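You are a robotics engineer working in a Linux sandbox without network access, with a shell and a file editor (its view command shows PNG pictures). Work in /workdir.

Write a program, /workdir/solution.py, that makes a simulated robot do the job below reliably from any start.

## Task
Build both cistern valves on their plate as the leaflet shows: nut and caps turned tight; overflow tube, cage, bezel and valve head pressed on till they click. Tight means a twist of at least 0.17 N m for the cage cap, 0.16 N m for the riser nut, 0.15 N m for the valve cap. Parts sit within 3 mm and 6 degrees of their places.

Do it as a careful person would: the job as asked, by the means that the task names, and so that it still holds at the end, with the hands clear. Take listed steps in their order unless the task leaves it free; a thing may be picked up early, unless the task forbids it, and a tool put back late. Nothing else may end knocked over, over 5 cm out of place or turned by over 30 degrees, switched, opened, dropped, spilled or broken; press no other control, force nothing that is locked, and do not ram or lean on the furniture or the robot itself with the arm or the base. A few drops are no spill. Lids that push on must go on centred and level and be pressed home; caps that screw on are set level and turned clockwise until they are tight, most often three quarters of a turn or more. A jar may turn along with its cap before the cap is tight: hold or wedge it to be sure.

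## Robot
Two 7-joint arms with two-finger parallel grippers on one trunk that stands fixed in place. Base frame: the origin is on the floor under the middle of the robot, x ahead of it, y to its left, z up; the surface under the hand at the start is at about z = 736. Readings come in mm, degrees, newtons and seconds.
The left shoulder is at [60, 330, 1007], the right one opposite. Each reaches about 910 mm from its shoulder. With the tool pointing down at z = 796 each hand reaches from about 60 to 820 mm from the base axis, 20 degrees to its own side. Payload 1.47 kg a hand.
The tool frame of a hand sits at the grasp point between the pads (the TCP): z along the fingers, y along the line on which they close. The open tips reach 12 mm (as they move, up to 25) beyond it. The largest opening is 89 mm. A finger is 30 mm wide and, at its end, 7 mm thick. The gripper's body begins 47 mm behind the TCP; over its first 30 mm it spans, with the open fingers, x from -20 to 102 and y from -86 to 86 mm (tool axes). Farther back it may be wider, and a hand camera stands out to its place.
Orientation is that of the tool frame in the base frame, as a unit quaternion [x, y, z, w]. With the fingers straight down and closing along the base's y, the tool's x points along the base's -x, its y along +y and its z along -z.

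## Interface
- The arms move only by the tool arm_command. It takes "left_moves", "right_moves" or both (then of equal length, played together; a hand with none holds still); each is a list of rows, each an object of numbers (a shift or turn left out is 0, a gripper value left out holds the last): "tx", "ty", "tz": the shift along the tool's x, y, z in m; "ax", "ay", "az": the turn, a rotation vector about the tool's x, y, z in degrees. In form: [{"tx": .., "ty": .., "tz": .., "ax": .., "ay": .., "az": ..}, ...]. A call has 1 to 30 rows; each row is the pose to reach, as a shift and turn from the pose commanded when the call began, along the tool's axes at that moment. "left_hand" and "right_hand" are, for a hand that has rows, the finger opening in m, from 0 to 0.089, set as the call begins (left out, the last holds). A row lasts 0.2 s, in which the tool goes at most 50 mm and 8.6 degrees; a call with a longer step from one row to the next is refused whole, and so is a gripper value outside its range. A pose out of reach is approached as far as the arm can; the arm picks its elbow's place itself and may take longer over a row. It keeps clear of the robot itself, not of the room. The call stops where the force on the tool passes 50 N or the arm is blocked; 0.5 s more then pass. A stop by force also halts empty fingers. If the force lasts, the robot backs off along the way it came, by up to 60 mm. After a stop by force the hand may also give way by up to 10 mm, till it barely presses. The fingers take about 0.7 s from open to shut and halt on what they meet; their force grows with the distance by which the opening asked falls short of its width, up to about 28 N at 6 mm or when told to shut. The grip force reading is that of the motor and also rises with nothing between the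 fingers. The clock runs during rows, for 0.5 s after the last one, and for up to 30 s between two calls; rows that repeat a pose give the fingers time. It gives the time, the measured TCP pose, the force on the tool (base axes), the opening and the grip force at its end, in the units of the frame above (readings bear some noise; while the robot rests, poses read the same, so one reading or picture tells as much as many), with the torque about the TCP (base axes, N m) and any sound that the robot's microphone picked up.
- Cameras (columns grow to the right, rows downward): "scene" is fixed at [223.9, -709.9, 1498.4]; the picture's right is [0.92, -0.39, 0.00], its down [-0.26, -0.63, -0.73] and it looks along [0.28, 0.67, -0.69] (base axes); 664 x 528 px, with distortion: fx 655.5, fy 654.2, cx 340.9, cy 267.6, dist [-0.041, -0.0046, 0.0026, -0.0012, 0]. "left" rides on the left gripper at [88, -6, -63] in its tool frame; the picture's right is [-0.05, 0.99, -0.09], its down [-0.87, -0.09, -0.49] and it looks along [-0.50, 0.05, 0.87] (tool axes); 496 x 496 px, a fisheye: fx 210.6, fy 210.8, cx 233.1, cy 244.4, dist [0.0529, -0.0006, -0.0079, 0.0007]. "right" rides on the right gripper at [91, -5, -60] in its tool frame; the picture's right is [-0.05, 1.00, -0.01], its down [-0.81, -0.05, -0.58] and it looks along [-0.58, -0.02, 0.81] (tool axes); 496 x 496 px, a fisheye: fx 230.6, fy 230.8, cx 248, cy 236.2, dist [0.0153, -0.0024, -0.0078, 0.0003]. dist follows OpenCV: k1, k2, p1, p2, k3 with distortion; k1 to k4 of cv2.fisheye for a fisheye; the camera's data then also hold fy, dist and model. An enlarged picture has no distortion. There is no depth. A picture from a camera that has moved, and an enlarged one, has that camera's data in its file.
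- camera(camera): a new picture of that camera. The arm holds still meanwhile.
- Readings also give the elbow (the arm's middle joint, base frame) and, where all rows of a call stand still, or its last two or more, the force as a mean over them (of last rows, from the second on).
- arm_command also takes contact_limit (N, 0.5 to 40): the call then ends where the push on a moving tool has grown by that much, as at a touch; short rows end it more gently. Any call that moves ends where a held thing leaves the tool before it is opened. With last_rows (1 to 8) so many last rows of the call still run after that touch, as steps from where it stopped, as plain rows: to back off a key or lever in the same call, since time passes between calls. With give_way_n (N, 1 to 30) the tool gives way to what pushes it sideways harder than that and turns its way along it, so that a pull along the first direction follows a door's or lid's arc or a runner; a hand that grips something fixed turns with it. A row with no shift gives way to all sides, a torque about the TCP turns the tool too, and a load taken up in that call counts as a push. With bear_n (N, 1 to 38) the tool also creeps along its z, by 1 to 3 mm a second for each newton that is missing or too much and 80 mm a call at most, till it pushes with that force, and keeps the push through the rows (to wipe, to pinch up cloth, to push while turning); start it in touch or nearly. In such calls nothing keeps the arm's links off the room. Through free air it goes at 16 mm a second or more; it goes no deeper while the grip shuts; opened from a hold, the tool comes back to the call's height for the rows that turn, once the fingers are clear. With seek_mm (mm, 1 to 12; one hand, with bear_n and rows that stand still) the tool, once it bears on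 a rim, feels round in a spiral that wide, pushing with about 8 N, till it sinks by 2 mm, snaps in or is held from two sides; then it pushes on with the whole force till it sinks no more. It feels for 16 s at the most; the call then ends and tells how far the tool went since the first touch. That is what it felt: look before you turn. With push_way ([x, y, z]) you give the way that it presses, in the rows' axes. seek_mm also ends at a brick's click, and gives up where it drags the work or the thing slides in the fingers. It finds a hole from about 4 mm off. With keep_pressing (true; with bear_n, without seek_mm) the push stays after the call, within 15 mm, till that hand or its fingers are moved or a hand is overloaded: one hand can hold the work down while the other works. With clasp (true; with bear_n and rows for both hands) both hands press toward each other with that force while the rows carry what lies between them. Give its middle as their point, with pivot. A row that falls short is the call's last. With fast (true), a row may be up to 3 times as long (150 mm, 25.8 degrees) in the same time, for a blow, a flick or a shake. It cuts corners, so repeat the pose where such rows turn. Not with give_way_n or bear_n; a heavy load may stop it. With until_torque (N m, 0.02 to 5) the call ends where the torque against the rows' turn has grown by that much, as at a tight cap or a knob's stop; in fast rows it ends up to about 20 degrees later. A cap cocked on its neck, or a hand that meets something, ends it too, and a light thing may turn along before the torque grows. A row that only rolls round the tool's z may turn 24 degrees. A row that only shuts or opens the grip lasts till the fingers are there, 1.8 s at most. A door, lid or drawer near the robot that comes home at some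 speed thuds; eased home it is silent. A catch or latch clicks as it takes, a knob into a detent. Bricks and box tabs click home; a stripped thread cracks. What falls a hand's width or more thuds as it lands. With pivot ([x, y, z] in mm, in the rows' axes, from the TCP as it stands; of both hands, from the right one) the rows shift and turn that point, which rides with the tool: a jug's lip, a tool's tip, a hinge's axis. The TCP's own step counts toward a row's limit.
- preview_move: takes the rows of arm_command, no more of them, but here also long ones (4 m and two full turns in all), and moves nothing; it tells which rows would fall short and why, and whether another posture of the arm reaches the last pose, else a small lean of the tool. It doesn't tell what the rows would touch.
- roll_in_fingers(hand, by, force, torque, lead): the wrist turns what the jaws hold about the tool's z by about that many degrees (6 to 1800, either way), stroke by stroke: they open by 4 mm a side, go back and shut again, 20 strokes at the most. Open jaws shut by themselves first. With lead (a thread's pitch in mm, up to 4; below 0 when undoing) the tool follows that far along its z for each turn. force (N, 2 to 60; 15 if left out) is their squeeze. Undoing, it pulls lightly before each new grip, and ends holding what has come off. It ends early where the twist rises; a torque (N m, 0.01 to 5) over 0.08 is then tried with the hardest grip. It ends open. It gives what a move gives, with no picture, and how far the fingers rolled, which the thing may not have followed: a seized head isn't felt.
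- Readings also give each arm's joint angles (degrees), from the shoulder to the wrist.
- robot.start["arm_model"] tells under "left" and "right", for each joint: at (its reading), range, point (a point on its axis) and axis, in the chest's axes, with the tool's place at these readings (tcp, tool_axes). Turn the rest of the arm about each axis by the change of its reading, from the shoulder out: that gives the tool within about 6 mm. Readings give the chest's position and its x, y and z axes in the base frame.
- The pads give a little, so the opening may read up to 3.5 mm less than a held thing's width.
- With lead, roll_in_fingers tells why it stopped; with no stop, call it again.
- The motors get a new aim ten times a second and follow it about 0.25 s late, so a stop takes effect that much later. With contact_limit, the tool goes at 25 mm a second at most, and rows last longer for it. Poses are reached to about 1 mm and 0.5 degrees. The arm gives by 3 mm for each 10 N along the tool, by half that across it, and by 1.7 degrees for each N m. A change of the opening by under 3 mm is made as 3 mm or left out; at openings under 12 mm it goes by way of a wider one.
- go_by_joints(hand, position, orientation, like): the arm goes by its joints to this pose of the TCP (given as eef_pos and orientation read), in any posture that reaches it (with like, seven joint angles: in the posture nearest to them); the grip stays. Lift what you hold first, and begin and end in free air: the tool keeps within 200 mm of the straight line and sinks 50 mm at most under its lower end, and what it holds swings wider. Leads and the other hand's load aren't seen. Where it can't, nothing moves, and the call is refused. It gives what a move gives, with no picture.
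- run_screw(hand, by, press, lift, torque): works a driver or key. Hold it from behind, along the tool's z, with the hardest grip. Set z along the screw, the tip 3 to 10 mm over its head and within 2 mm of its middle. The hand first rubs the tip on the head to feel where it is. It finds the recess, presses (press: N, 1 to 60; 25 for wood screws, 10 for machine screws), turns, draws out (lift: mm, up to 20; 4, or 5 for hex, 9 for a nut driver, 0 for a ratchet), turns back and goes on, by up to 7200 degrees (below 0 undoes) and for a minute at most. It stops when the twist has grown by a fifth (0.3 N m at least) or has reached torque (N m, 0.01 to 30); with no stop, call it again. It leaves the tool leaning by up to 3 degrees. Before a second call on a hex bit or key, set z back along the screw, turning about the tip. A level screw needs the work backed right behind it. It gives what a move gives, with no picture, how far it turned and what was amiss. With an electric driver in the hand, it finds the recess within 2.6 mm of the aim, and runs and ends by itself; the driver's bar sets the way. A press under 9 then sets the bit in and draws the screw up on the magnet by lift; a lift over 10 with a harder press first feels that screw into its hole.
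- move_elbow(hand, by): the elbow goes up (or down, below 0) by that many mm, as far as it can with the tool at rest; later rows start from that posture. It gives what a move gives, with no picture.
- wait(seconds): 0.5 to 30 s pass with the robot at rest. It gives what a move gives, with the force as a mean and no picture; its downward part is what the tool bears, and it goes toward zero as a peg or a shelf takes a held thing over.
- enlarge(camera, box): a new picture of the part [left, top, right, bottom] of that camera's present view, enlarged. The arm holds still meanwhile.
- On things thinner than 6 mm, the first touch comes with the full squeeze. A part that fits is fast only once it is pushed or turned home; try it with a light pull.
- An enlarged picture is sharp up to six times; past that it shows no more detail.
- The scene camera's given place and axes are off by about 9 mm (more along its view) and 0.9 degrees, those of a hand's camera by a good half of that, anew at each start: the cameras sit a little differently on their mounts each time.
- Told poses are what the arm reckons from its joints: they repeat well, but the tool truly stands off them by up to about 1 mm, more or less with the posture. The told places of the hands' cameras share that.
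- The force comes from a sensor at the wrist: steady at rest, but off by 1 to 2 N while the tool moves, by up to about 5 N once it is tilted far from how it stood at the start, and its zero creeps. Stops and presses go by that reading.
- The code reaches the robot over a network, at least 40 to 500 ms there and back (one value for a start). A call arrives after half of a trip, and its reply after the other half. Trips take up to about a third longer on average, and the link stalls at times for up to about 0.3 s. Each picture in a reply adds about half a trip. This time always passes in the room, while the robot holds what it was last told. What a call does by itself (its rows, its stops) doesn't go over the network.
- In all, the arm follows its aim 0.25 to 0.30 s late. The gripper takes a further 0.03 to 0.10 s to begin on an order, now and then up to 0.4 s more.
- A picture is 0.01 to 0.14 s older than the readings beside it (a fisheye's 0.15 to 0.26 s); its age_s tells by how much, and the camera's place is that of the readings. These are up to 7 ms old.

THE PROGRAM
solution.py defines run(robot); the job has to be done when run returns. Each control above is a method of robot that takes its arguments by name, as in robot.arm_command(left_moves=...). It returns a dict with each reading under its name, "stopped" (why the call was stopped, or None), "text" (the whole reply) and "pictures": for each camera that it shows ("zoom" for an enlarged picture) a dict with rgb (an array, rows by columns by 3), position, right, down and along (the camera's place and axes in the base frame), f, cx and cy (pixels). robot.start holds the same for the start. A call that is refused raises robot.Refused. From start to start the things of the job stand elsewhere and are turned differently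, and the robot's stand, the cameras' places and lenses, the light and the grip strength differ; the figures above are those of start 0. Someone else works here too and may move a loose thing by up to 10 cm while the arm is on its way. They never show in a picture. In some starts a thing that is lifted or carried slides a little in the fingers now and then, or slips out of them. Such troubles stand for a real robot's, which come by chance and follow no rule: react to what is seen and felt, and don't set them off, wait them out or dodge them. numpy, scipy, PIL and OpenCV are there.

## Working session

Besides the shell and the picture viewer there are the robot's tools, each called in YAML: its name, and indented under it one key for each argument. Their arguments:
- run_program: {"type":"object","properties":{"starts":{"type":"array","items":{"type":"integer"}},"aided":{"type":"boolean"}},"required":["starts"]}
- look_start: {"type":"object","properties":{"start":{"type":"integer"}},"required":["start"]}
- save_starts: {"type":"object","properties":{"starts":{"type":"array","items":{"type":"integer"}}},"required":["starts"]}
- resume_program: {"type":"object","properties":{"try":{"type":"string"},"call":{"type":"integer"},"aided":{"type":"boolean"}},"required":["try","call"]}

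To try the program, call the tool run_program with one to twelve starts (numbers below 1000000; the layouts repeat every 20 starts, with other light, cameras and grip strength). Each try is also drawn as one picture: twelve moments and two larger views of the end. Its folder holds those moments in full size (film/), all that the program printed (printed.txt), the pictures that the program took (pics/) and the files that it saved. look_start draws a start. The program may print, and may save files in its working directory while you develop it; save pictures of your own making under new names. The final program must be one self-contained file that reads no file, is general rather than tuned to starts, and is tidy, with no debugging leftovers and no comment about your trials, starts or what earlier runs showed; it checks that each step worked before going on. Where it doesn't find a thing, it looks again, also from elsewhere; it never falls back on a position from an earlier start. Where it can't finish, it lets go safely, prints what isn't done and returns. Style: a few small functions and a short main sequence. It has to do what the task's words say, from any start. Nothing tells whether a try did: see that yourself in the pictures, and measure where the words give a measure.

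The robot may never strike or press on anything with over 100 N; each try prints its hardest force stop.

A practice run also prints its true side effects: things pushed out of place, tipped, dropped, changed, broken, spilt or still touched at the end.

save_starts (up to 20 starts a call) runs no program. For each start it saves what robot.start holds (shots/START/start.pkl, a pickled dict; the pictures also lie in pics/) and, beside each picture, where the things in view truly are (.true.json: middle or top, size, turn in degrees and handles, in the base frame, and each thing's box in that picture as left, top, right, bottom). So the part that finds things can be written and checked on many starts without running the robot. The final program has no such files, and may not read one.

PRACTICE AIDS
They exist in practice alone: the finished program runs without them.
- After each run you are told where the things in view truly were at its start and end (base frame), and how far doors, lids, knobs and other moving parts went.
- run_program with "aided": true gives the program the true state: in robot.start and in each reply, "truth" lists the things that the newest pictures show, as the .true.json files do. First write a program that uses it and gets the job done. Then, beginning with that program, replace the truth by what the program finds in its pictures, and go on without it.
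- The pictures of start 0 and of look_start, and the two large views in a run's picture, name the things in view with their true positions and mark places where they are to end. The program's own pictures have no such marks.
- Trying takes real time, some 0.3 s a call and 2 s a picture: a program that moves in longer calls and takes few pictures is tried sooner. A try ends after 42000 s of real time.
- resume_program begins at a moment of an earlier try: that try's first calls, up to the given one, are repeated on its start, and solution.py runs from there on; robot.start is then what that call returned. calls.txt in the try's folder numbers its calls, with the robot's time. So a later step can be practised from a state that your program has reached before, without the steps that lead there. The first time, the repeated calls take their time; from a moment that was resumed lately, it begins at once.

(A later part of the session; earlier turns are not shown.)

```bash
cd /workdir && cat src/1_parts.py src/2_vision.py
```

```text
"""Builds the fill valve and the flush valve on their plate, in the leaflet's order.

Every part is a body of revolution. It is found, and later measured in the hand, by fitting its
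outline to the edges in the hand cameras' pictures. Units: mm, degrees, newtons, base frame.
"""
import itertools
from contextlib import suppress
from dataclasses import dataclass, replace

import cv2
import numpy as np
from scipy import ndimage
from scipy.interpolate import make_interp_spline
from scipy.spatial import ConvexHull, cKDTree
from scipy.spatial.transform import Rotation

UP = np.array([0, 0, 1.0])
FLAT = np.array([1, 1, 0.0])


class Trouble(Exception):
    """A step did not go as it should."""


# ---------------------------------------------------------------- geometry

def norm(v):
    return np.linalg.norm(v, axis=-1)


def unit(v):
    return v / np.maximum(norm(v), 1e-9)[..., None]


def turn(vector):
    return Rotation.from_rotvec(vector, degrees=True).as_matrix()


def turn_vector(matrix):
    return Rotation.from_matrix(matrix).as_rotvec(degrees=True)


def swing(a, b):
    """The shortest turn from direction a to direction b, as a vector."""
    axis = np.cross(a, b)
    return unit(axis) * np.degrees(np.arctan2(norm(axis), a @ b))


def heading(angle):
    return np.array([np.cos(np.radians(angle)), np.sin(np.radians(angle)), 0])


def bearing(v):
    return np.degrees(np.arctan2(v[1], v[0]))


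def wrap(angle, period=360):
    return (angle + period / 2) % period - period / 2


def frame(z, x):
    y = unit(np.cross(z, x))
    return np.array([np.cross(y, unit(z)), y, unit(z)]).T


def grid(xs, ys, zs):
    return np.stack(np.meshgrid(xs, ys, zs, indexing="ij"), -1).reshape(-1, 3)


# ---------------------------------------------------------------- the parts

class Shape:
    """A body of revolution, from closed sections of (radius, height[, chamfer]) corners.

    Apart from its outline, it may have places that it rests on when lying, and ones to keep clear of.
    """

    def __init__(self, *sections, rests_on=(), keep_clear=()):
        loops = []
        for section in sections:
            points = np.array([corner[:2] for corner in section], float)
            loop = []
            for a, b, c, corner in zip(np.roll(points, 1, 0), points, np.roll(points, -1, 0), section):
                loop += [b + corner[2] * unit(end - b) for end in (a, c)] if corner[2:] else [b]
            loops.append(np.array(loop))
        self.corner = np.vstack(loops)
        self.side = np.vstack([np.roll(loop, -1, 0) - loop for loop in loops])
        self.normal = unit(self.side)[:, ::-1] * [1, -1]
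        self.last_normal = unit(np.vstack([loop - np.roll(loop, 1, 0) for loop in loops]))[:, ::-1] * [1, -1]
        self.radius, self.height = self.corner.max(0)
        self.hull = ConvexHull([*self.corner, *rests_on])
        self.skin = np.array([r * heading(angle) + z * UP
                              for r, z in (*self.along_sides(np.ceil(norm(self.side) / 6))[1], *keep_clear)
                              for angle in np.linspace(0, 360, int(r) + 2)[1:]])
        self.symmetric = cKDTree(self.corner).query(abs(self.corner - [0, self.height]))[0].max() < 2.5

    def along_sides(self, counts):
        counts = counts.astype(int)
        side = np.repeat(np.arange(len(counts)), counts)
        share = np.concatenate([(np.arange(n) + 0.5) / max(n, 1) for n in counts])
        return side, self.corner[side] + share[:, None] * self.side[side]

    def radius_between(self, low, high):
        ends = np.sort([self.corner[:, 1], self.corner[:, 1] + self.side[:, 1]], 0)
        return self.corner[(ends[1] > low) & (ends[0] < high), 0].max()

    def hides(self, points, eye):
        """Which lines of sight from the points to the eye pass through the shape."""
        ray, start = unit(eye - points)[:, None], points[:, None]
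        (r0, z0), (dr, dz) = self.corner.T, self.side.T
        dz = np.where(abs(dz) < 0.01, 0.01, dz)
        r, dr = r0 + dr / dz * (start[..., 2] - z0), dr / dz * ray[..., 2]
        a = (ray * ray) @ FLAT - dr * dr + 1e-12
        b = (ray * start) @ FLAT - r * dr
        square = b * b - a * ((start * start) @ FLAT - r * r)
        way = (np.sqrt(abs(square)) * np.array([1, -1])[:, None, None] - b) / a
        share = (start[..., 2] + way * ray[..., 2] - z0) / dz
        return ((square > 0) & (way > 0.3) & (share > 0) & (share < 1)).any((0, 2))

    def outline(self, distance, height, count):
        """Points and tangents of the edges seen from (distance, 0, height), and which are contours."""
        angle = np.arange(count) * 2 * np.pi / count
        cos, sin = np.cos(angle), np.sin(angle)
        r, z = self.corner.T[..., None]
        one, other = [n[:, :1] * (distance * cos - r) + n[:, 1:] * (height - z) > 0
                      for n in (self.normal, self.last_normal)]
        i, j = np.nonzero((one | other) & (r > 0))
        edges = [np.c_[r[i, 0] * cos[j], r[i, 0] * sin[j], z[i, 0], -sin[j], cos[j], 0 * j, (one ^ other)[i, j]]]
        i, at = self.along_sides(np.where(self.normal[:, 0] > 0.3, norm(self.side) * count / 120, 0))
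        (r, z), (dr, dz) = at.T, unit(self.side[i]).T
        cos = (r + dr / dz * (height - z)) / max(distance, 1e-6)
        for sin in np.sqrt(abs(1 - cos * cos)) * [[1], [-1]]:
            edges.append(np.c_[r * cos, r * sin, z, dr * cos, dr * sin, dz, r > 0][abs(cos) < 1])
        edges = np.vstack(edges)
        edges = edges[~self.hides(edges[:, :3], np.array([distance, 0, height]))]
        return edges[:, :3], edges[:, 3:6], edges[:, 6] > 0


def ring(inner, outer, height, chamfer=0.8):
    return Shape([(inner, 0, chamfer), (outer, 0, chamfer), (outer, height), (inner, height)])


SHAPES = {
    "seat": Shape([(30, 6), (30, 0), (35.7, 0), (35.7, 8), (32.55, 8), (32.55, 16.15, 1.3), (28.5, 16.15, 1.8),
                   (28.5, 6.15), (19.18, 6.15)]),
    "outlet": Shape([(0, 6), (19.18, 6.15), (0, 6.15)]),
    "inlet": Shape([(0, 0), (15.2, 0), (15.2, 18.1), (8.7, 18.1), (8.7, 56.6), (6.5, 56.6), (6.5, 18), (0, 18)]),
    "cone washer": Shape([(9.25, 0, 0.6), (14.4, 0), (14.4, 5.5), (13.15, 7.55), (9.25, 7.55)]),
    "outlet seal": Shape([(11.1, 0), (27.75, 0, 1.2), (27.75, 3.7), (14.25, 3.7), (14.25, 17.1), (11.1, 17.1, 0.85)]),
    "grit filter": Shape([(0, 0), (5.55, 0, 0.9), (5.55, 11.4), (8.05, 11.4, 0.5), (8.05, 20.8), (6.5, 20.8),
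                          (0, 20.8)]),
    "overflow tube": Shape([(7, 0), (10.55, 0, 0.7), (10.55, 11.8), (13.5, 11.8), (13.5, 23), (18.3, 23, 0.4),
                            (18.3, 26.5), (13.5, 26.5), (13.5, 103.9, 1), (11.5, 103.9), (11.5, 14), (7, 14)]),
    "riser pipe": Shape([(9.15, 0, 0.85), (14.8, 0), (14.8, 3.15), (12.3, 3.15), (12.3, 90, 0.75), (9.15, 90)]),
    "half flush float": ring(14, 21.15, 25),
    "riser nut": Shape([(15.75, 0, 0.8), (19.55, 0), (19.55, 22.7, 0.9), (12.8, 22.7), (12.8, 19.6), (15.75, 19.6)]),
    "float spacer": ring(14, 17.3, 17.1),
    "float stop": ring(13.05, 16.5, 13.3),
    "full flush float": ring(14, 21.15, 17.1),
    "fill float": ring(13, 25.95, 40, 1.45),
    "valve cage": Shape([(32.6, 0, 0.6), (35.6, 0), (35.6, 10.5), (32.6, 10.5)],
                        [(22.45, 37.1), (25, 37.1), (25, 98.5), (20.85, 107.5), (20.85, 117.3), (18.3, 117.3),
                         (18.3, 102.5), (22.45, 98)], rests_on=[(45.5, 5)], keep_clear=[(53, 0), (53, 10)]),
    "valve head": Shape([(12.7, 0, 0.85), (15.85, 0), (15.85, 12.6), (18.2, 14.6), (18.2, 28.7, 0.6),
                         (15.2, 28.7, 0.5), (15.2, 18.6), (0, 18.6), (0, 13.2), (12.7, 13.2)]),
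    "cage cap": Shape([(21.5, 0, 0.9), (24.95, 0), (24.95, 14.5), (13.5, 14.5), (13.5, 23.95, 0.8), (7.95, 23.95),
                       (7.95, 11.1), (21.5, 11.1)]),
    "diaphragm": Shape([(0, 0), (14.45, 0, 1.2), (14.45, 4), (6.15, 4), (6.15, 15.2), (0, 15.2)]),
    "button bezel": Shape([(14.7, 0), (17.35, 0), (17.35, 9.3), (23.2, 11.5), (23.2, 27.2), (23.75, 27.2),
                           (23.75, 28.7), (20.5, 28.7), (20.5, 13.2), (0, 13.2), (0, 9.5), (14.7, 9.5)]),
    "valve cap": Shape([(18.75, 0, 0.8), (21.95, 0), (21.95, 17.1, 1.2), (0, 17.1), (0, 14.5), (18.75, 14.5)]),
    "ring button": ring(11.15, 19.2, 22.8),
    "centre button": Shape([(0, 0), (10.55, 0, 0.8), (10.55, 26.3, 1.3), (0, 26.3)]),
}
TINTS = {  # log red/green and log blue/green against the plate; the other parts are white, grey or black
    "outlet seal": (0.9, -0.15), "grit filter": (-0.27, -0.33), "half flush float": (-0.17, 0.33),
    "float spacer": (0.3, -1.15), "float stop": (0.6, -0.6), "full flush float": (-0.34, -0.5),
    "fill float": (-0.43, -0.07), "diaphragm": (0.9, -0.2), "valve cap": (-0.44, 0.48), "ring button": (0.17, -0.16),
}
RUBBER = {"cone washer": (1.55, 2.15), "outlet seal": (3, 12)}  # by how much the fingers may squeeze them
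PITCH = 2  # of the threads


@dataclass(frozen=True)
class Step:
    """One part's turn in the leaflet."""
    name: str
    post: str  # what it is centred on
    level: float  # its lower face above the plate, once home
    hold: float  # how far below its top the fingertips reach
    rest: float = 0  # how far above home it stops by itself
    push: float = 4  # N that it may take to go home
    clicks: bool = False
    torque: float = 0  # N m, if it screws on
    neck: float = 0  # how far up inside it the bore narrows to its post


LEAFLET = [
    Step("cone washer", "inlet", 19, 6.5, 0, 10),
    Step("outlet seal", "outlet", 7, 12.5, 10, 22),
    Step("grit filter", "inlet", 45.6, 7.5, 7, 36),
    Step("overflow tube", "outlet seal", 12.6, 30, 5, 42, clicks=True),
    Step("riser pipe", "inlet", 26.6, 30),
    Step("half flush float", "overflow tube", 41, 9),
    Step("riser nut", "riser pipe", 10.6, 7, 13, torque=0.16, neck=19.6),
    Step("float spacer", "overflow tube", 66.2, 13),
    Step("float stop", "riser pipe", 33.7, 6),
    Step("full flush float", "overflow tube", 83.3, 13),
    Step("fill float", "riser pipe", 47.4, 25),
    Step("valve cage", "seat", 8.6, 45, 2, 42, clicks=True),
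    Step("valve head", "riser pipe", 102.4, 16, 10.5, 42, clicks=True),
    Step("cage cap", "valve cage", 115.4, 15, 4, torque=0.17),
    Step("diaphragm", "valve head", 121.6, 5.5),
    Step("button bezel", "cage cap", 130.5, 16, 2.5, 42, clicks=True),
    Step("valve cap", "valve head", 123.4, 6.5, 4, torque=0.15),
    Step("ring button", "button bezel", 143.8, 6),
    Step("centre button", "ring button", 143.8, 6),
]


@dataclass(frozen=True)
class Body:
    """A part at a place: the middle of its lower face, the way to its top, and the kit's size."""
    name: str
    foot: np.ndarray
    axis: np.ndarray
    scale: float
    squash: tuple = (0, 0, 0)  # which way, and by what share, the fingers flatten it

    @property
    def shape(self):
        return SHAPES[self.name]

    @property
    def height(self):
        return self.shape.height * self.scale

    @property
    def radius(self):
        return self.shape.radius * self.scale

    @property
    def middle(self):
        return self.foot + self.axis * self.height / 2

    @property
    def top(self):
        return self.foot + self.axis * self.height

    @property
    def lowest(self):
        return self.foot[2] + self.scale * (self.shape.hull.points @ [-norm(self.axis[:2]), self.axis[2]]).min()

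    @property
    def upright(self):
        return self.axis[2] > 0.9

    @property
    def rights_itself(self):
        """Whether it would fall back on its lower face if let go on the table."""
        return self.axis[2] > np.cos(np.radians(48 * self.radius / self.height))

    @property
    def standing(self):
        return abs(self.axis[2]) > 0.9

    @property
    def reversed(self):
        return self.spun(180 * (heading(0) if self.standing else UP))

    @property
    def axes(self):
        return frame(self.axis, np.array([0.7, 0.3, 0.65]))

    @property
    def skin(self):
        return self.foot + self.scale * self.shape.skin @ self.axes.T

    def moved(self, shift, rotation=np.eye(3)):
        return replace(self, foot=rotation @ self.foot + shift, axis=rotation @ self.axis, squash=rotation @ self.squash)

    def spun(self, vector):
        return self.moved(-self.middle).moved(self.middle, turn(vector))

    def lowered_to(self, level):
        return self.moved((level - self.lowest) * UP)

    def hides(self, points, eye):
        own = self.axes / self.scale
        return self.shape.hides((points - self.foot) @ own, (eye - self.foot) @ own)

    def outline(self, eye, count):
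        axes = frame(self.axis, eye - self.foot + 1e-6)
        distance, _, height = (eye - self.foot) @ axes / self.scale
        points, tangents, contour = self.shape.outline(distance, height, count)
        axes = axes - np.outer(self.squash, unit(np.array(self.squash)) @ axes)
        return self.foot + self.scale * points @ axes.T, tangents @ axes.T, contour


def lying(name, scale, angles):
    """The part at rest on its side, with its middle over the origin and its top toward each of the angles."""
    shape = SHAPES[name]
    hull, weight = shape.hull, [0, shape.skin[:, 2].mean()]
    for (across, along, offset), ends in zip(hull.equations, hull.points[hull.simplices]):
        if across > 0.5 and np.prod((ends - weight) @ [-along, across]) < 0:
            for axis in (across * heading(angle) - along * UP for angle in angles):
                yield Body(name, -scale * (offset * UP + axis * FLAT * shape.height / 2), axis, scale)


# ---------------------------------------------------------------- seeing

PIXEL = 0.6  # mm a pixel at which outlines are searched for


@dataclass(eq=False)
class View:
    """A pinhole picture, with the camera's place and what rides in front of it: the hand and its load."""
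    image: np.ndarray
    eye: np.ndarray
    axes: np.ndarray
    focal: float
    centre: np.ndarray
    riders: list
    white: np.ndarray
    directions: np.ndarray = None

    def project(self, points):
        local = (points - self.eye) @ self.axes
        return local[..., :2] / local[..., 2:] * self.focal + self.centre

    def sample(self, image, points, outside=np.nan):
        return cv2.remap(image, self.project(points).astype("f"), None, cv2.INTER_LINEAR, borderValue=(outside,) * 3)

    def edge_map(self, near):
        """For each pixel, how clear an edge is and which way it runs (as a doubled angle)."""
        if self.directions is None:
            size = max(1, PIXEL * self.focal / ((near - self.eye) @ self.axes[:, 2]))
            image = cv2.GaussianBlur(self.image, (0, 0), 0.6 * size)
            slope = (cv2.Sobel(image, -1, 1, 0) + 1j * cv2.Sobel(image, -1, 0, 1)) * np.float32(size / 8)
            square = np.nan_to_num((slope ** 2).sum(2) * (image.mean(2) + 25) ** -2)
            square /= abs(square) + 0.03 ** 2
            self.directions = cv2.GaussianBlur(np.dstack([square.real, square.imag]), (0, 0), size)
        return self.directions

    def shows(self, points, others=()):
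        shown = (self.sample(self.image, points[None])[0, :, 0] >= 0) & ((points - self.eye) @ self.axes[:, 2] > 0)
        for thing in (*self.riders, *others):
            shown[shown] = ~thing.hides(points[shown], self.eye)
        return shown

    def outline(self, body, others=(), count=48):
        """The body's edge points that this view can show, their tangents and weights."""
        points, tangents, contour = body.outline(self.eye, count)
        shown = self.shows(points, others)
        return points[shown], tangents[shown], np.where(contour[shown], 1, 0.25)

    def edges(self, points, tangents, span):
        """The way across the outline at each point, how far off the nearest edge is, and how clear."""
        across = unit(np.cross(points - self.eye, tangents))
        step = max(span / 8, 0.6 * np.median((points - self.eye) @ self.axes[:, 2]) / self.focal)
        offsets = np.arange(-9, 10) * step
        line = points[:, None] + offsets[:, None] * across[:, None]
        values = sum(self.sample(self.image, line + k * tangents[:, None]) for k in (-0.6, 0, 0.6)) / 3
        change = np.nan_to_num(norm(values[:, 2:] - values[:, :-2]) / (values.mean((1, 2))[:, None] + 25))
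        a, b, c = change[:, :-2], change[:, 1:-1], change[:, 2:]
        peaks = b * (b >= np.maximum(a, c))
        best = np.arange(len(points)), (peaks * np.exp(-(offsets[2:-2] / span) ** 2)).argmax(1)
        fine = np.clip(0.5 * (c - a) / (2 * b - a - c + 1e-9), -1, 1)
        return across, offsets[2:-2][best[1]] + step * fine[best], np.minimum(peaks[best] / 0.08, 1) ** 2

    def tint(self, points):
        red, green, blue = np.log(np.median(np.nan_to_num(self.sample(self.image, points[None])[0]), 0) + 8)
        return np.array([red - green, blue - green])

    def off_colour(self, body, others=()):
        """How far the picture's colour is from the body's, in multiples of the usual spread."""
        points, tint = body.skin[self.shows(body.skin, (body, *others))], np.array(TINTS.get(body.name, (0.05, -0.05)))
        return norm(self.tint(points) - self.white - tint) / (0.08 + 0.25 * norm(tint)) if len(points) else 0


def mosaic(views, level):
    """Joins pictures taken from one place into one that looks straight down."""
    eye = views[0].eye
    xs, ys = np.arange(360, -190, -PIXEL), np.arange(330, -330, -PIXEL)
    points = (grid(xs, ys, [level - eye[2]]) + eye).reshape(len(xs), len(ys), 3)
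    inset = np.minimum(np.arange(496), np.arange(496)[::-1])
    feather = np.clip(np.minimum.outer(inset, inset) - 1, 0, 25).astype("f")
    image = total = 0
    for view in views:
        weight = view.sample(feather, points, 0)[..., None]
        image, total = image + weight * view.sample(view.image, points, 0), total + weight
    return View(image / np.where(total > 0, total, np.nan), eye, frame(-UP, heading(-90)), (eye[2] - level) / PIXEL,
                np.array([ys[0], xs[0]]) / PIXEL, views[0].riders, views[0].white)


def scan(body, views, shifts, others=()):
    """For each of the body's shifted places, how well the edges there run along its outline."""
    scores, total = np.zeros(len(shifts)), 10
    for view in views:
        points, tangents, weights = view.outline(body, others, 24)
        if len(points):
            way = (unit(view.project(points + tangents) - view.project(points)) @ [1, 1j]) ** 2
            found = view.sample(view.edge_map(body.middle), points + shifts[:, None], 0)
            scores -= (found[..., 0] * way.real + found[..., 1] * way.imag) @ weights
            total += weights.sum()
    return scores / total


def search(body, views, shifts):
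    """The best of the shifted places: (score, body)."""
    scores = scan(body, views, shifts)
    return scores.max(), body.moved(shifts[scores.argmax()])


def fit(body, views, shift, tilt=0, others=()):
    """Draws the outline onto the edges; gives the share of it that then lies on edges, and the body.

    Shift (to the picture's right, ahead, up) and tilt say how far off the first guess may be.
    """
    ways = np.kron(np.eye(2), frame(UP, views[0].axes[:, 0]))
    trust = ways / (np.array([*shift, tilt, tilt, tilt]) + 1e-3) ** 2 @ ways.T
    change, match = np.zeros(6), 0
    for span in (2, 1.4, 1, 0.7, 0.5, 0.5):
        matrix, vector, match, total = trust.copy(), -trust @ change, 0, 10
        for view in views:
            points, tangents, weights = view.outline(body, others)
            if len(points):
                across, offsets, clear = view.edges(points, tangents, span)
                slopes = np.c_[across, np.radians(np.cross(points - body.middle, across))]
                match, total = match + weights @ (clear * np.exp(-(offsets / 0.5) ** 2)), total + weights.sum()
                weights = 4 * weights * clear / (1 + (3 * offsets / span) ** 2) ** 2
                matrix += slopes.T * weights @ slopes
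                vector += slopes.T @ (weights * offsets)
        step = np.linalg.solve(matrix, vector)
        change, match = change + step, match / total
        axis = turn(step[3:6]) @ body.axis
        body = replace(body, foot=body.middle + step[:3] - axis * body.height / 2, axis=axis)
    return match, body


def locate(body, views, shifts, shift, tilt, others=()):
    """Fits the body where it is expected and at the likeliest of the shifted places: (match, body)."""
    scores, fits = scan(body, views, shifts, others), []
    for _ in range(5):
        best = shifts[scores.argmax()]
        scores[norm(shifts - best) < 1.3] = -1
        fits.append(fit(body.moved(best), views, shift, tilt, others))
    near, far = fit(body, views, shift, tilt, others), max(fits, key=first)
    return far if far[0] > near[0] + 0.05 else near


def around(reach, rise=0, step=1.0):
    """Shifts to all sides, and up and down."""
    ways = [step * np.arange(-(limit // step), limit // step + 1) for limit in (reach, reach, rise)]
    return grid(*ways)


def first(pair):
    return pair[0]
```

```bash
cd /workdir && cat src/3_arm.py src/4_survey.py
```

```text
# ---------------------------------------------------------------- the arms

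OPEN = 88.0
PALM = -46.0  # along the tool, from the TCP


def fingertip(width):
    """How far the tips reach beyond the TCP at this opening."""
    return np.sqrt(55 ** 2 - (width / 2 - 9) ** 2) - 30


@dataclass(frozen=True)
class Hand:
    """The gripper at a pose and an opening, as a set of boxes."""
    at: np.ndarray
    axes: np.ndarray
    width: float

    @property
    def boxes(self):
        half, tip = self.width / 2, fingertip(self.width)
        finger = np.array([[(-15, half, tip - 8), (15, half + 7, tip)],
                           [(-16, half, tip - 42), (16, half + 13, tip - 8)],
                           [(-18, half, -80), (18, 53 + 0.76 * half, tip - 42)]])
        rest = [[(-20, -50, -80), (29, 50, PALM)], [(-55, -45, -135), (75, 45, -80)],
                [(70, -32, -105), (116, 24, -56)], [(-55, -55, -300), (55, 55, -135)]]
        return np.vstack([finger, np.sort(finger * [1, -1, 1], 1), rest])

    @property
    def lowest(self):
        return self.at[2] + (self.boxes * self.axes[2]).min(1).sum(1).min()

    @property
    def skin(self):
        points = [grid(*np.linspace(low, high, 8).T) for low, high in self.boxes]
        return self.at + np.vstack(points) @ self.axes.T

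    def moved(self, shift, rotation=np.eye(3)):
        return Hand(rotation @ self.at + shift, rotation @ self.axes, self.width)

    def back(self, way):
        return self.moved(-way * self.axes[:, 2])

    def opened(self, by):
        return replace(self, width=min(OPEN, self.width + by))

    def gap(self, points, limit=40):
        """The least distance to the points; below zero if one is inside."""
        local = (points - self.at) @ self.axes
        local = local[(abs(local - [30, 0, -137]) < np.array([86, 87, 163]) + limit).all(1), None]
        low, high = self.boxes.transpose(1, 0, 2)
        out = np.maximum(low - local, local - high)
        return (norm(np.maximum(out, 0)) + np.minimum(out.max(2), 0)).min(initial=limit)

    def hides(self, points, eye):
        start, way = (eye - self.at) @ self.axes, (points - eye) @ self.axes + 1e-9
        cuts = (self.boxes[:6] + [[-1], [1]] - start) / way[:, None, None]
        return (np.maximum(cuts.min(2).max(2), 0) < np.minimum(cuts.max(2).min(2), 1)).any(1)


def pointing_down(angle, lean=0):
    """Tool axes with the camera toward the angle and the fingers leaning toward the camera's side."""
    return frame(-UP, heading(angle)) @ turn([0, lean, 0])


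class Arm:
    """One arm with its camera, and what it holds."""

    def __init__(self, robot, name):
        self.robot, self.name, self.side = robot, name, 1 if name == "left" else -1
        self.shoulder = np.array([60, 330 * self.side, robot.start["chest position"][2]])
        self.held = None  # a Body, in the tool's frame
        self.clicks = 0  # how many it has heard, less the pops of parts that came loose
        self.datum = np.zeros(3)  # added to its readings, so that both arms agree on the table's level
        self.read(robot.start)
        self.aim = self.hand  # the commanded pose, which the measured one wavers around
        self.lens = robot.start["pictures"][name]
        self.eye = (self.lens["position"] - self.hand.at) @ self.hand.axes
        self.sight = self.hand.axes.T @ camera_axes(self.lens)
        self.mount = np.zeros(6)  # how the camera truly sits: shift and turn in its own axes
        self.white = np.zeros(2)  # the tint that it gives the plate

    def read(self, reply):
        self.reply = reply
        self.hand = Hand(self.datum + reply[self.name + "_eef_pos"],
                         Rotation.from_quat(reply[self.name + "_orientation"]).as_matrix(),
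                         reply[self.name + "_grip_width"])
        self.force, self.moment = np.array(reply[self.name + "_force"]), np.array(reply[self.name + "_moment"])
        heard = str(reply.get("heard"))
        self.clicks += ("snap" in heard or "click" in heard) - ("pop" in heard)
        return reply

    def holds(self, body):
        self.held = body.moved(-self.hand.at @ self.hand.axes, self.hand.axes.T)

    @property
    def load(self):
        return self.held and self.held.moved(self.hand.at, self.hand.axes)

    @property
    def gripping(self):
        return self.hand.width > 5 and self.reply[self.name + "_grip_force"] > 3

    def wrist(self, hand):
        """The way from the shoulder to the wrist, which sits beside the tool's axis."""
        way = hand.back(247).at - self.shoulder
        return way - 76 * frame(hand.axes[:, 2], way)[:, 0]

    def slack(self, hand):
        """How much farther the wrist could be from the shoulder."""
        return 645 - norm(self.wrist(hand))

    def leeway(self, hand):
        """How much nearer the wrist could come to the trunk or to the other arm's shoulder."""
        wrist = hand.back(247).at[:2]
        return min(norm(wrist) - 240, norm(wrist - self.shoulder[:2] * [1, -1]) - 360, norm(wrist - self.shoulder[:2]) - 170)

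    def within_reach(self, hand):
        for _ in range(4):
            hand = hand.moved(unit((hand.at - self.shoulder) * FLAT) * min(0, self.slack(hand)))
            hand = hand.moved(heading(180) * min(0, self.leeway(hand) + 10))
        return hand

    def gap(self, hand, points):
        """The least distance of the hand and the bulky wrist from the points."""
        return min(hand.gap(points), norm(points - self.shoulder - self.wrist(hand)).min(initial=200) - 100)

    def bend(self, hand):
        """The angle between the forearm and the tool, with the elbow up."""
        wrist = self.wrist(hand)
        drop = np.degrees(np.arccos(min(1, (norm(wrist) ** 2 + 351 ** 2 - 298 ** 2) / (702 * norm(wrist))))) + 13
        return norm(swing(turn(drop * unit(np.cross(UP, wrist))) @ unit(wrist), hand.axes[:, 2]))

    def attitude(self, hand):
        """The tool's lean from straight down (x, y) and its roll against the way from the shoulder."""
        lean = swing(-UP, hand.axes[:, 2])
        roll = bearing(turn(-lean) @ hand.axes[:, 0]) - bearing(hand.at - self.shoulder)
        middle = 25 * self.side * np.sign(self.reply[self.name + "_joint angles"][6])
        return lean + UP * (middle + wrap(roll - middle))

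    def between(self, start, end, shares):
        """Poses on the straight way between two, rolling the way that the wrist can."""
        a, b = [self.attitude(hand) + UP * bearing(hand.at - self.shoulder) for hand in (start, end)]
        return [Hand(start.at + s * (end.at - start.at), turn((a + s * (b - a)) * FLAT)
                     @ pointing_down(a[2] + s * (b[2] - a[2])), end.width) for s in shares]

    def path(self, *hands):
        """The rows' poses from here through the given ones."""
        poses = []
        for start, end in zip((self.aim, *hands), hands):
            tenth = self.between(start, end, [0.1])[0]
            count = int(max(norm(end.at - start.at) / 45, 10 * norm(turn_vector(start.axes.T @ tenth.axes)) / 7.5)) + 1
            poses += self.between(start, end, np.arange(1, count + 1) / count)
        return [self.within_reach(pose) for pose in poses]

    def rows(self, poses):
        at, axes = self.aim.at, self.aim.axes
        steps = [np.r_[(pose.at - at) @ axes / 1000, turn_vector(axes.T @ pose.axes)].tolist() for pose in poses]
        return {self.name + "_moves": [dict(zip(("tx", "ty", "tz", "ax", "ay", "az"), step)) for step in steps]}

    def follow(self, poses, width=None, **options):
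        """Runs through the poses; tells whether something stopped the arm."""
        if width is not None:
            options[self.name + "_hand"] = float(np.clip(width, 0, OPEN)) / 1000
        while poses:
            opening = self.hand.width
            stopped = self.read(self.robot.arm_command(**self.rows(poses[:22]), **options))["stopped"]
            self.aim = self.hand if stopped else poses[:22][-1]
            if not stopped:
                poses = poses[22:]
            elif "left the tool" in stopped and self.hand.width > opening - 3:  # a light hold also sets this off
                poses = self.path(*poses[int(stopped.split()[3]) - 1:])
            else:
                return True
        return False

    def go(self, *hands, width=None):
        poses = self.path(*hands)
        stopped = self.follow(poses + 2 * poses[-1:], width)
        miss = norm(self.hand.at - poses[-1].at)
        self.aim = self.between(self.aim, self.hand, [0.3 if miss < 2 else 1])[0]
        if stopped or miss > 8:
            raise Trouble(f"the {self.name} arm did not get where it should")

    def untwist(self, height):
        """If the joints have wound up toward their ends, unwinds them at that height, near the shoulder."""
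        joints = np.array(self.reply[self.name + "_joint angles"])
        if (abs(joints[[0, 2, 4]]) > (155 if self.held else [115, 115, 140])).any() or joints[5] < 0:
            way, back = bearing(self.hand.at - self.shoulder), self.aim
            hand = Hand((self.shoulder + 450 * heading(way)) * FLAT + height * UP, pointing_down(way), back.width)
            self.aim = self.hand
            self.follow(self.path(hand))
            with suppress(self.robot.Refused):
                self.read(self.robot.go_by_joints(hand=self.name, position=(hand.at - self.datum).tolist(),
                                                  orientation=Rotation.from_matrix(hand.axes).as_quat().tolist(),
                                                  like=[-self.side * way, 10, 0, 100, 0, 70, 0]))
            self.aim = self.hand
            self.go(back.moved((height - back.at[2]) / 2 * UP), back)

    def line(self, goal, step):
        """Poses on the straight way to the goal, so many mm apart."""
        count = int(norm(goal.at - self.aim.at) / step) + 1
        return self.between(self.aim, goal, np.arange(1, count + 1) / count)

    def feel(self, goal, force, step):
        """Goes slowly to the goal; tells whether it touched something on the way."""
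        return self.follow(self.line(goal, step), contact_limit=force)

    def touch(self, hand, reach):
        """Feels for the table where the camera saw it; gives how far off it is, and corrects the camera's place."""
        if self.feel(hand.moved((reach + 3) * UP), 4, 5) or not self.feel(hand.moved(-reach * UP), 3, 1.5):
            raise Trouble(f"the {self.name} hand did not feel the table")
        self.press(2, hand.at[2] - reach)
        rise = (self.hand.at - hand.at) * UP
        self.mount[:3] += rise @ hand.axes @ self.sight
        return rise

    def grip(self, width):
        self.follow([self.aim], width)

    def centre_on(self, point):
        """Gets the point midway between the open fingers."""
        for _ in range(5):
            across = self.hand.axes[:, 1]
            off = (point - self.hand.at) @ across
            if abs(off) > 0.35:
                self.follow([self.aim.moved(off * across)])

    def take_hold(self, centre, width):
        """Shuts the fingers on a fixed thing in stages, so as not to knock it; gives its centre as they feel it."""
        self.centre_on(centre)
        for opening in (width + 2, width - 1, 0):
            self.grip(opening)
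        if abs(self.hand.width - width) > 4:
            raise Trouble("the fingers missed what they should hold")
        across = self.hand.axes[:, 1]
        return centre + across * ((self.hand.at - centre) @ across)

    @property
    def strain(self):
        """The force on the hand, with its tipping torque counted as a side force on top of a valve."""
        return self.force + np.cross(self.moment, UP) / 0.15

    def wrench(self, centre):
        """The strain, and the twist about the vertical through the centre."""
        return np.r_[self.strain, (self.moment + np.cross(self.hand.at - centre, self.force) / 1000)[2]]

    def press(self, force, floor=0):
        """Pushes straight down until it takes that force, clicks or the TCP is at the floor; then eases off.

        The arm bends outward under the push, which each step makes up for.
        """
        start, rest, clicks = self.aim, self.strain, self.clicks
        outward = unit((start.at - self.shoulder) * FLAT)
        for _ in range(40):
            push = self.strain - rest
            if self.clicks != clicks or push[2] > force or self.hand.at[2] < floor + 0.5:
                break
            sideways = (0.15 * push + 0.012 * push[2] * (start.at - self.hand.at)) * FLAT - 0.25 * outward * (push[2] > 2)
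            self.follow([self.aim.moved(sideways - min(2, self.hand.at[2] - floor) * UP)])
        self.follow(self.line(replace(start, at=self.hand.at), 3))

    def seek(self):
        """Taps round the spot where the load has caught, until it sinks."""
        start = self.aim
        ways = [heading(bearing(start.axes[:, 0]) + angle) for angle in (0, 180, 60, 240, 120, 300)]
        for shift in [np.zeros(3)] + [reach * way for reach in (1.5, 3) for way in ways]:
            if shift.any():
                self.follow([self.aim.moved(2.5 * UP)])
                self.feel(start.moved(shift + 2.5 * UP), 3, 1)
                self.feel(self.hand.moved(-5.5 * UP), 2, 1)
            self.press(6, start.at[2] - 3)
            if self.hand.at[2] < start.at[2] - 2:
                return True
        self.follow([self.aim.moved(2.5 * UP)])
        self.feel(start.moved(2.5 * UP), 3, 1)
        return False

    def enlarge(self, way, spread):
        """A picture in that direction from the camera, reaching so many degrees to each side."""
        way, lens = way @ self.hand.axes @ self.sight, self.lens
        angle = np.arctan2(norm(way[:2]), way[2])
        pixel = unit(way[:2]) * lens["f"] * angle * (1 + lens["dist"][0] * angle ** 2) + [lens["cx"], lens["cy"]]
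        half = lens["f"] * np.radians(spread)
        box = np.clip(np.r_[pixel - half, pixel + half], [0, 0, 20, 20], [476, 476, 496, 496])
        picture = self.robot.enlarge(camera=self.name, box=box.astype(int).tolist())["pictures"]["zoom"]
        axes = camera_axes(picture)
        return View(cv2.GaussianBlur(picture["rgb"].astype("f"), (0, 0), 0.8),
                    self.datum + picture["position"] + axes @ self.mount[:3], axes @ turn(self.mount[3:]),
                    picture["f"], np.array([picture["cx"], picture["cy"]]) - 0.5,
                    [self.hand, self.load] if self.held else [self.hand], self.white)

    def look(self, body, margin=10):
        """An enlarged picture of the place where the body should be."""
        camera = self.hand.at + self.hand.axes @ self.eye
        rays = unit(body.skin - camera)
        way = unit(rays.min(0) + rays.max(0))
        return self.enlarge(way, np.degrees(np.arccos((rays @ way).min()) + margin / norm(body.middle - camera)))

    def overview(self, level):
        """A wide picture of the table under the camera."""
        ways = [turn([side, 0, 0]) @ turn([0, -ahead, 0]) @ -UP for side in (-29, 0, 29) for ahead in (-6, 25)]
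        return mosaic([self.enlarge(way, 17.5) for way in ways], level)


def camera_axes(picture):
    return np.array([picture["right"], picture["down"], picture["along"]]).T


# ---------------------------------------------------------------- what lies where

CELL = 1.5
PLATE = grid(np.linspace(-117.3, 126.7, 50), np.linspace(-57.2, 57.2, 24), [0])  # from between its two posts
PLATE_HEIGHT = 11.2


def bare_table(views, ground):
    """Which of the ground points show as smooth table in some view."""
    bare = np.zeros(ground.shape[:2], bool)
    for view in views:
        edges = norm(view.sample(view.edge_map(ground[0, 0]), ground)) + 0 * view.sample(view.image, ground)[..., 0]
        labels = ndimage.label(ndimage.binary_erosion(edges < 0.15 + 3 * np.nanmedian(edges)))[0]
        bare |= ndimage.binary_dilation(labels == np.bincount(labels.ravel())[1:].argmax() + 1, iterations=2)
    return bare


def grown(mask, by):
    if by < 0:
        return ~grown(~mask, -by)
    return ndimage.distance_transform_edt(~mask) * CELL <= by


def rests(name, scale, fallen):
    """The ways in which a part can rest on the origin."""
    upright = Body(name, np.zeros(3), UP, scale)
    sides = list(lying(name, scale, range(0, 360, 4 if upright.height > 60 else 8)))
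    return [upright] + [upright.reversed] * (fallen and not upright.shape.symmetric) + sides * bool(fallen or upright.shape.height > 95)


def sightings(poses, views, cells, covered):
    """The likeliest places of a part among the cells: [(match, body, the view that shows it best)]."""
    found = []
    for pose in poses:
        places = cells
        for end in () if pose.standing else (pose.foot, pose.top):
            places = places[covered(places + 0.8 * end)]
        patches = (places // [70, 70, 5]) @ [100, 1, 10000]
        for patch in np.unique(patches):
            shifts = places[patches == patch]
            body = pose.moved(shifts.mean(0))
            near = sorted(views, key=lambda view: norm(view.eye - body.foot))[:4]
            near = [view for view in near if view.shows(body.middle[None])[0]]
            found += [(*search(body, near[:2], shifts - shifts.mean(0)), near)] if near else []
    return [(*max((fit(pose, near[:3], *leeway(body)) for pose in slopes(body)), key=first), near[0])
            for _, body, near in sorted(found, key=first)[-10:]]


def slopes(body):
    """The body, and if it lies, also at the other slopes that a rib or the plate's edge under it would give."""
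    return [body.spun(angle * unit(np.cross(UP, body.axis))) for angle in ([0] if body.standing else [0, -4, 4, -8, 8])]


def leeway(body):
    """How far the place and the tilt of a part on the table may be off its first guess."""
    return ((3, 3, 0.7), 0) if body.standing else ((3, 3, 3), 5)


class Bench:
    """What is known of the table and of the things on it."""

    def __init__(self):
        self.level, self.scale = 740.0, 1.0
        self.fitted, self.loose = {}, {}
        self.clicks = 0  # how many the fitted parts have given
        self.hands = []  # that hold a valve meanwhile
        self.fallen = set()  # the parts that have left the fingers, and may now lie any way
        self.misses = []  # sightings that a closer look did not bear out
        self.blocked = []  # grips that the hand did not get to
        self.clutter = self.spots = np.zeros((0, 3))

    @property
    def plate(self):
        seat, inlet = self.fitted["seat"].foot, self.fitted["inlet"].foot
        return (seat + inlet) / 2 + self.scale * PLATE @ frame(UP, seat - inlet).T

    def obstacles(self, *but):
        bodies = [body for name, body in {**self.fitted, **self.loose}.items() if name not in but]
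        return np.vstack([self.clutter] + [thing.skin for thing in bodies + self.hands])

    def beside(self, body):
        """The obstacles other than the body and the valve that it is on."""
        return self.obstacles(body.name, *[other.name for other in self.stack(body)])

    def home(self, step):
        """The part of this step where it belongs."""
        post = self.fitted[step.post]
        level = min(body.foot[2] for body in (post, *self.stack(post))) + step.level * self.scale
        return Body(step.name, post.top * FLAT + level * UP, UP, self.scale)

    def stack(self, body):
        """The other fitted things on the same axis."""
        return [other for other in self.fitted.values()
                if other.name != body.name and norm((other.foot - body.foot) * FLAT) < 30]

    def recentre(self, post):
        """Notes where a fitted thing was just seen, and the rest of its valve with it."""
        level = self.fitted[post.name].foot[2]
        for body in self.stack(post):
            self.fitted[body.name] = replace(body, foot=post.foot + (body.foot[2] - level) * UP, axis=UP)
        self.fitted[post.name] = post

    def take_stock(self, views, names, least=0.12):
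        """Finds the named parts in the overviews, and at first what else there is to keep clear of."""
        xs, ys = np.arange(100, 1040, CELL), np.arange(-750, 750, CELL)
        ground = grid(xs, ys, [self.level]).reshape(len(xs), len(ys), 3)
        bare = ~grown(grown(~bare_table(views, ground), -2), 2)
        plate = cKDTree(self.plate[:, :2]).query(ground[..., :2], distance_upper_bound=4)[0] < 4
        large = grown(grown(~bare & ~plate, -60), 64)
        covered = grown(grown(~bare & ~plate & ~large, 18), -16)
        cells, wide = ground[grown(covered, -4)], grown(covered | plate, 3)
        if self.fallen & set(names):
            posts = np.array([self.fitted[post].foot for post in ("seat", "inlet")])
            deck = ground[plate] * FLAT + posts[0] * UP
            cells = np.vstack([cells, deck[(norm(deck[:, None] - posts) > [42, 22]).all(1)]])

        def is_covered(points):
            return wide[tuple(np.clip(((points - ground[0, 0])[:, :2] / CELL).astype(int), 0, [len(xs) - 1, len(ys) - 1]).T)]

        guesses = []
        for name in names:
            poses = rests(name, self.scale, name in self.fallen)
            for match, body, view in sightings(poses, views, cells, is_covered):
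                doubt = sum(miss.name == name and overlap(miss, body) for miss in self.misses)
                doubt += 0.5 * (name in self.fallen and not body.upright)
                guesses.append((match - 0.03 * view.off_colour(body) ** 2 - 0.1 * doubt, body))
        for score, body in sorted(guesses, key=first, reverse=True):
            if score > least and body.name not in self.loose and not any(overlap(body, b) for b in self.loose.values()):
                self.loose[body.name] = body
        if len(self.spots):
            return
        known = [self.plate]
        for body in self.loose.values():
            eye = min((view.eye for view in views), key=lambda eye: norm(eye - body.middle))
            known += [body.skin, eye + (body.skin - eye) * (self.level - eye[2]) / (body.skin - eye)[:, 2:]]
        known = cKDTree(np.vstack(known)[:, :2])
        odd = ground[::3, ::3][(~bare & ~large)[::3, ::3]]
        odd = odd[known.query(odd[:, :2])[0] > 14] + 13 * UP
        depth = np.cumsum(ndimage.maximum_filter1d(large, 30, 1) & (xs[:, None] > self.plate[:, 0].max()), 0) * CELL
        leaflet = (ground + 2.4 * depth[..., None] * UP)[::3, ::8][((depth > 0) & (depth < 120))[::3, ::8]]
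        self.clutter = np.vstack([self.plate, odd, leaflet[abs(leaflet[:, 1] - self.plate[:, 1].mean()) < 450]])
        self.spots = ground[::16, ::16][grown(~large & ~plate, -45)[::16, ::16]]


def overlap(a, b):
    """Whether two parts would have to be in each other."""
    cores = [np.linspace(body.foot, body.top, 9)[2:-2] * FLAT for body in (a, b)]
    return norm(cores[0][:, None] - cores[1]).min() < 0.6 * (a.radius + b.radius)
```

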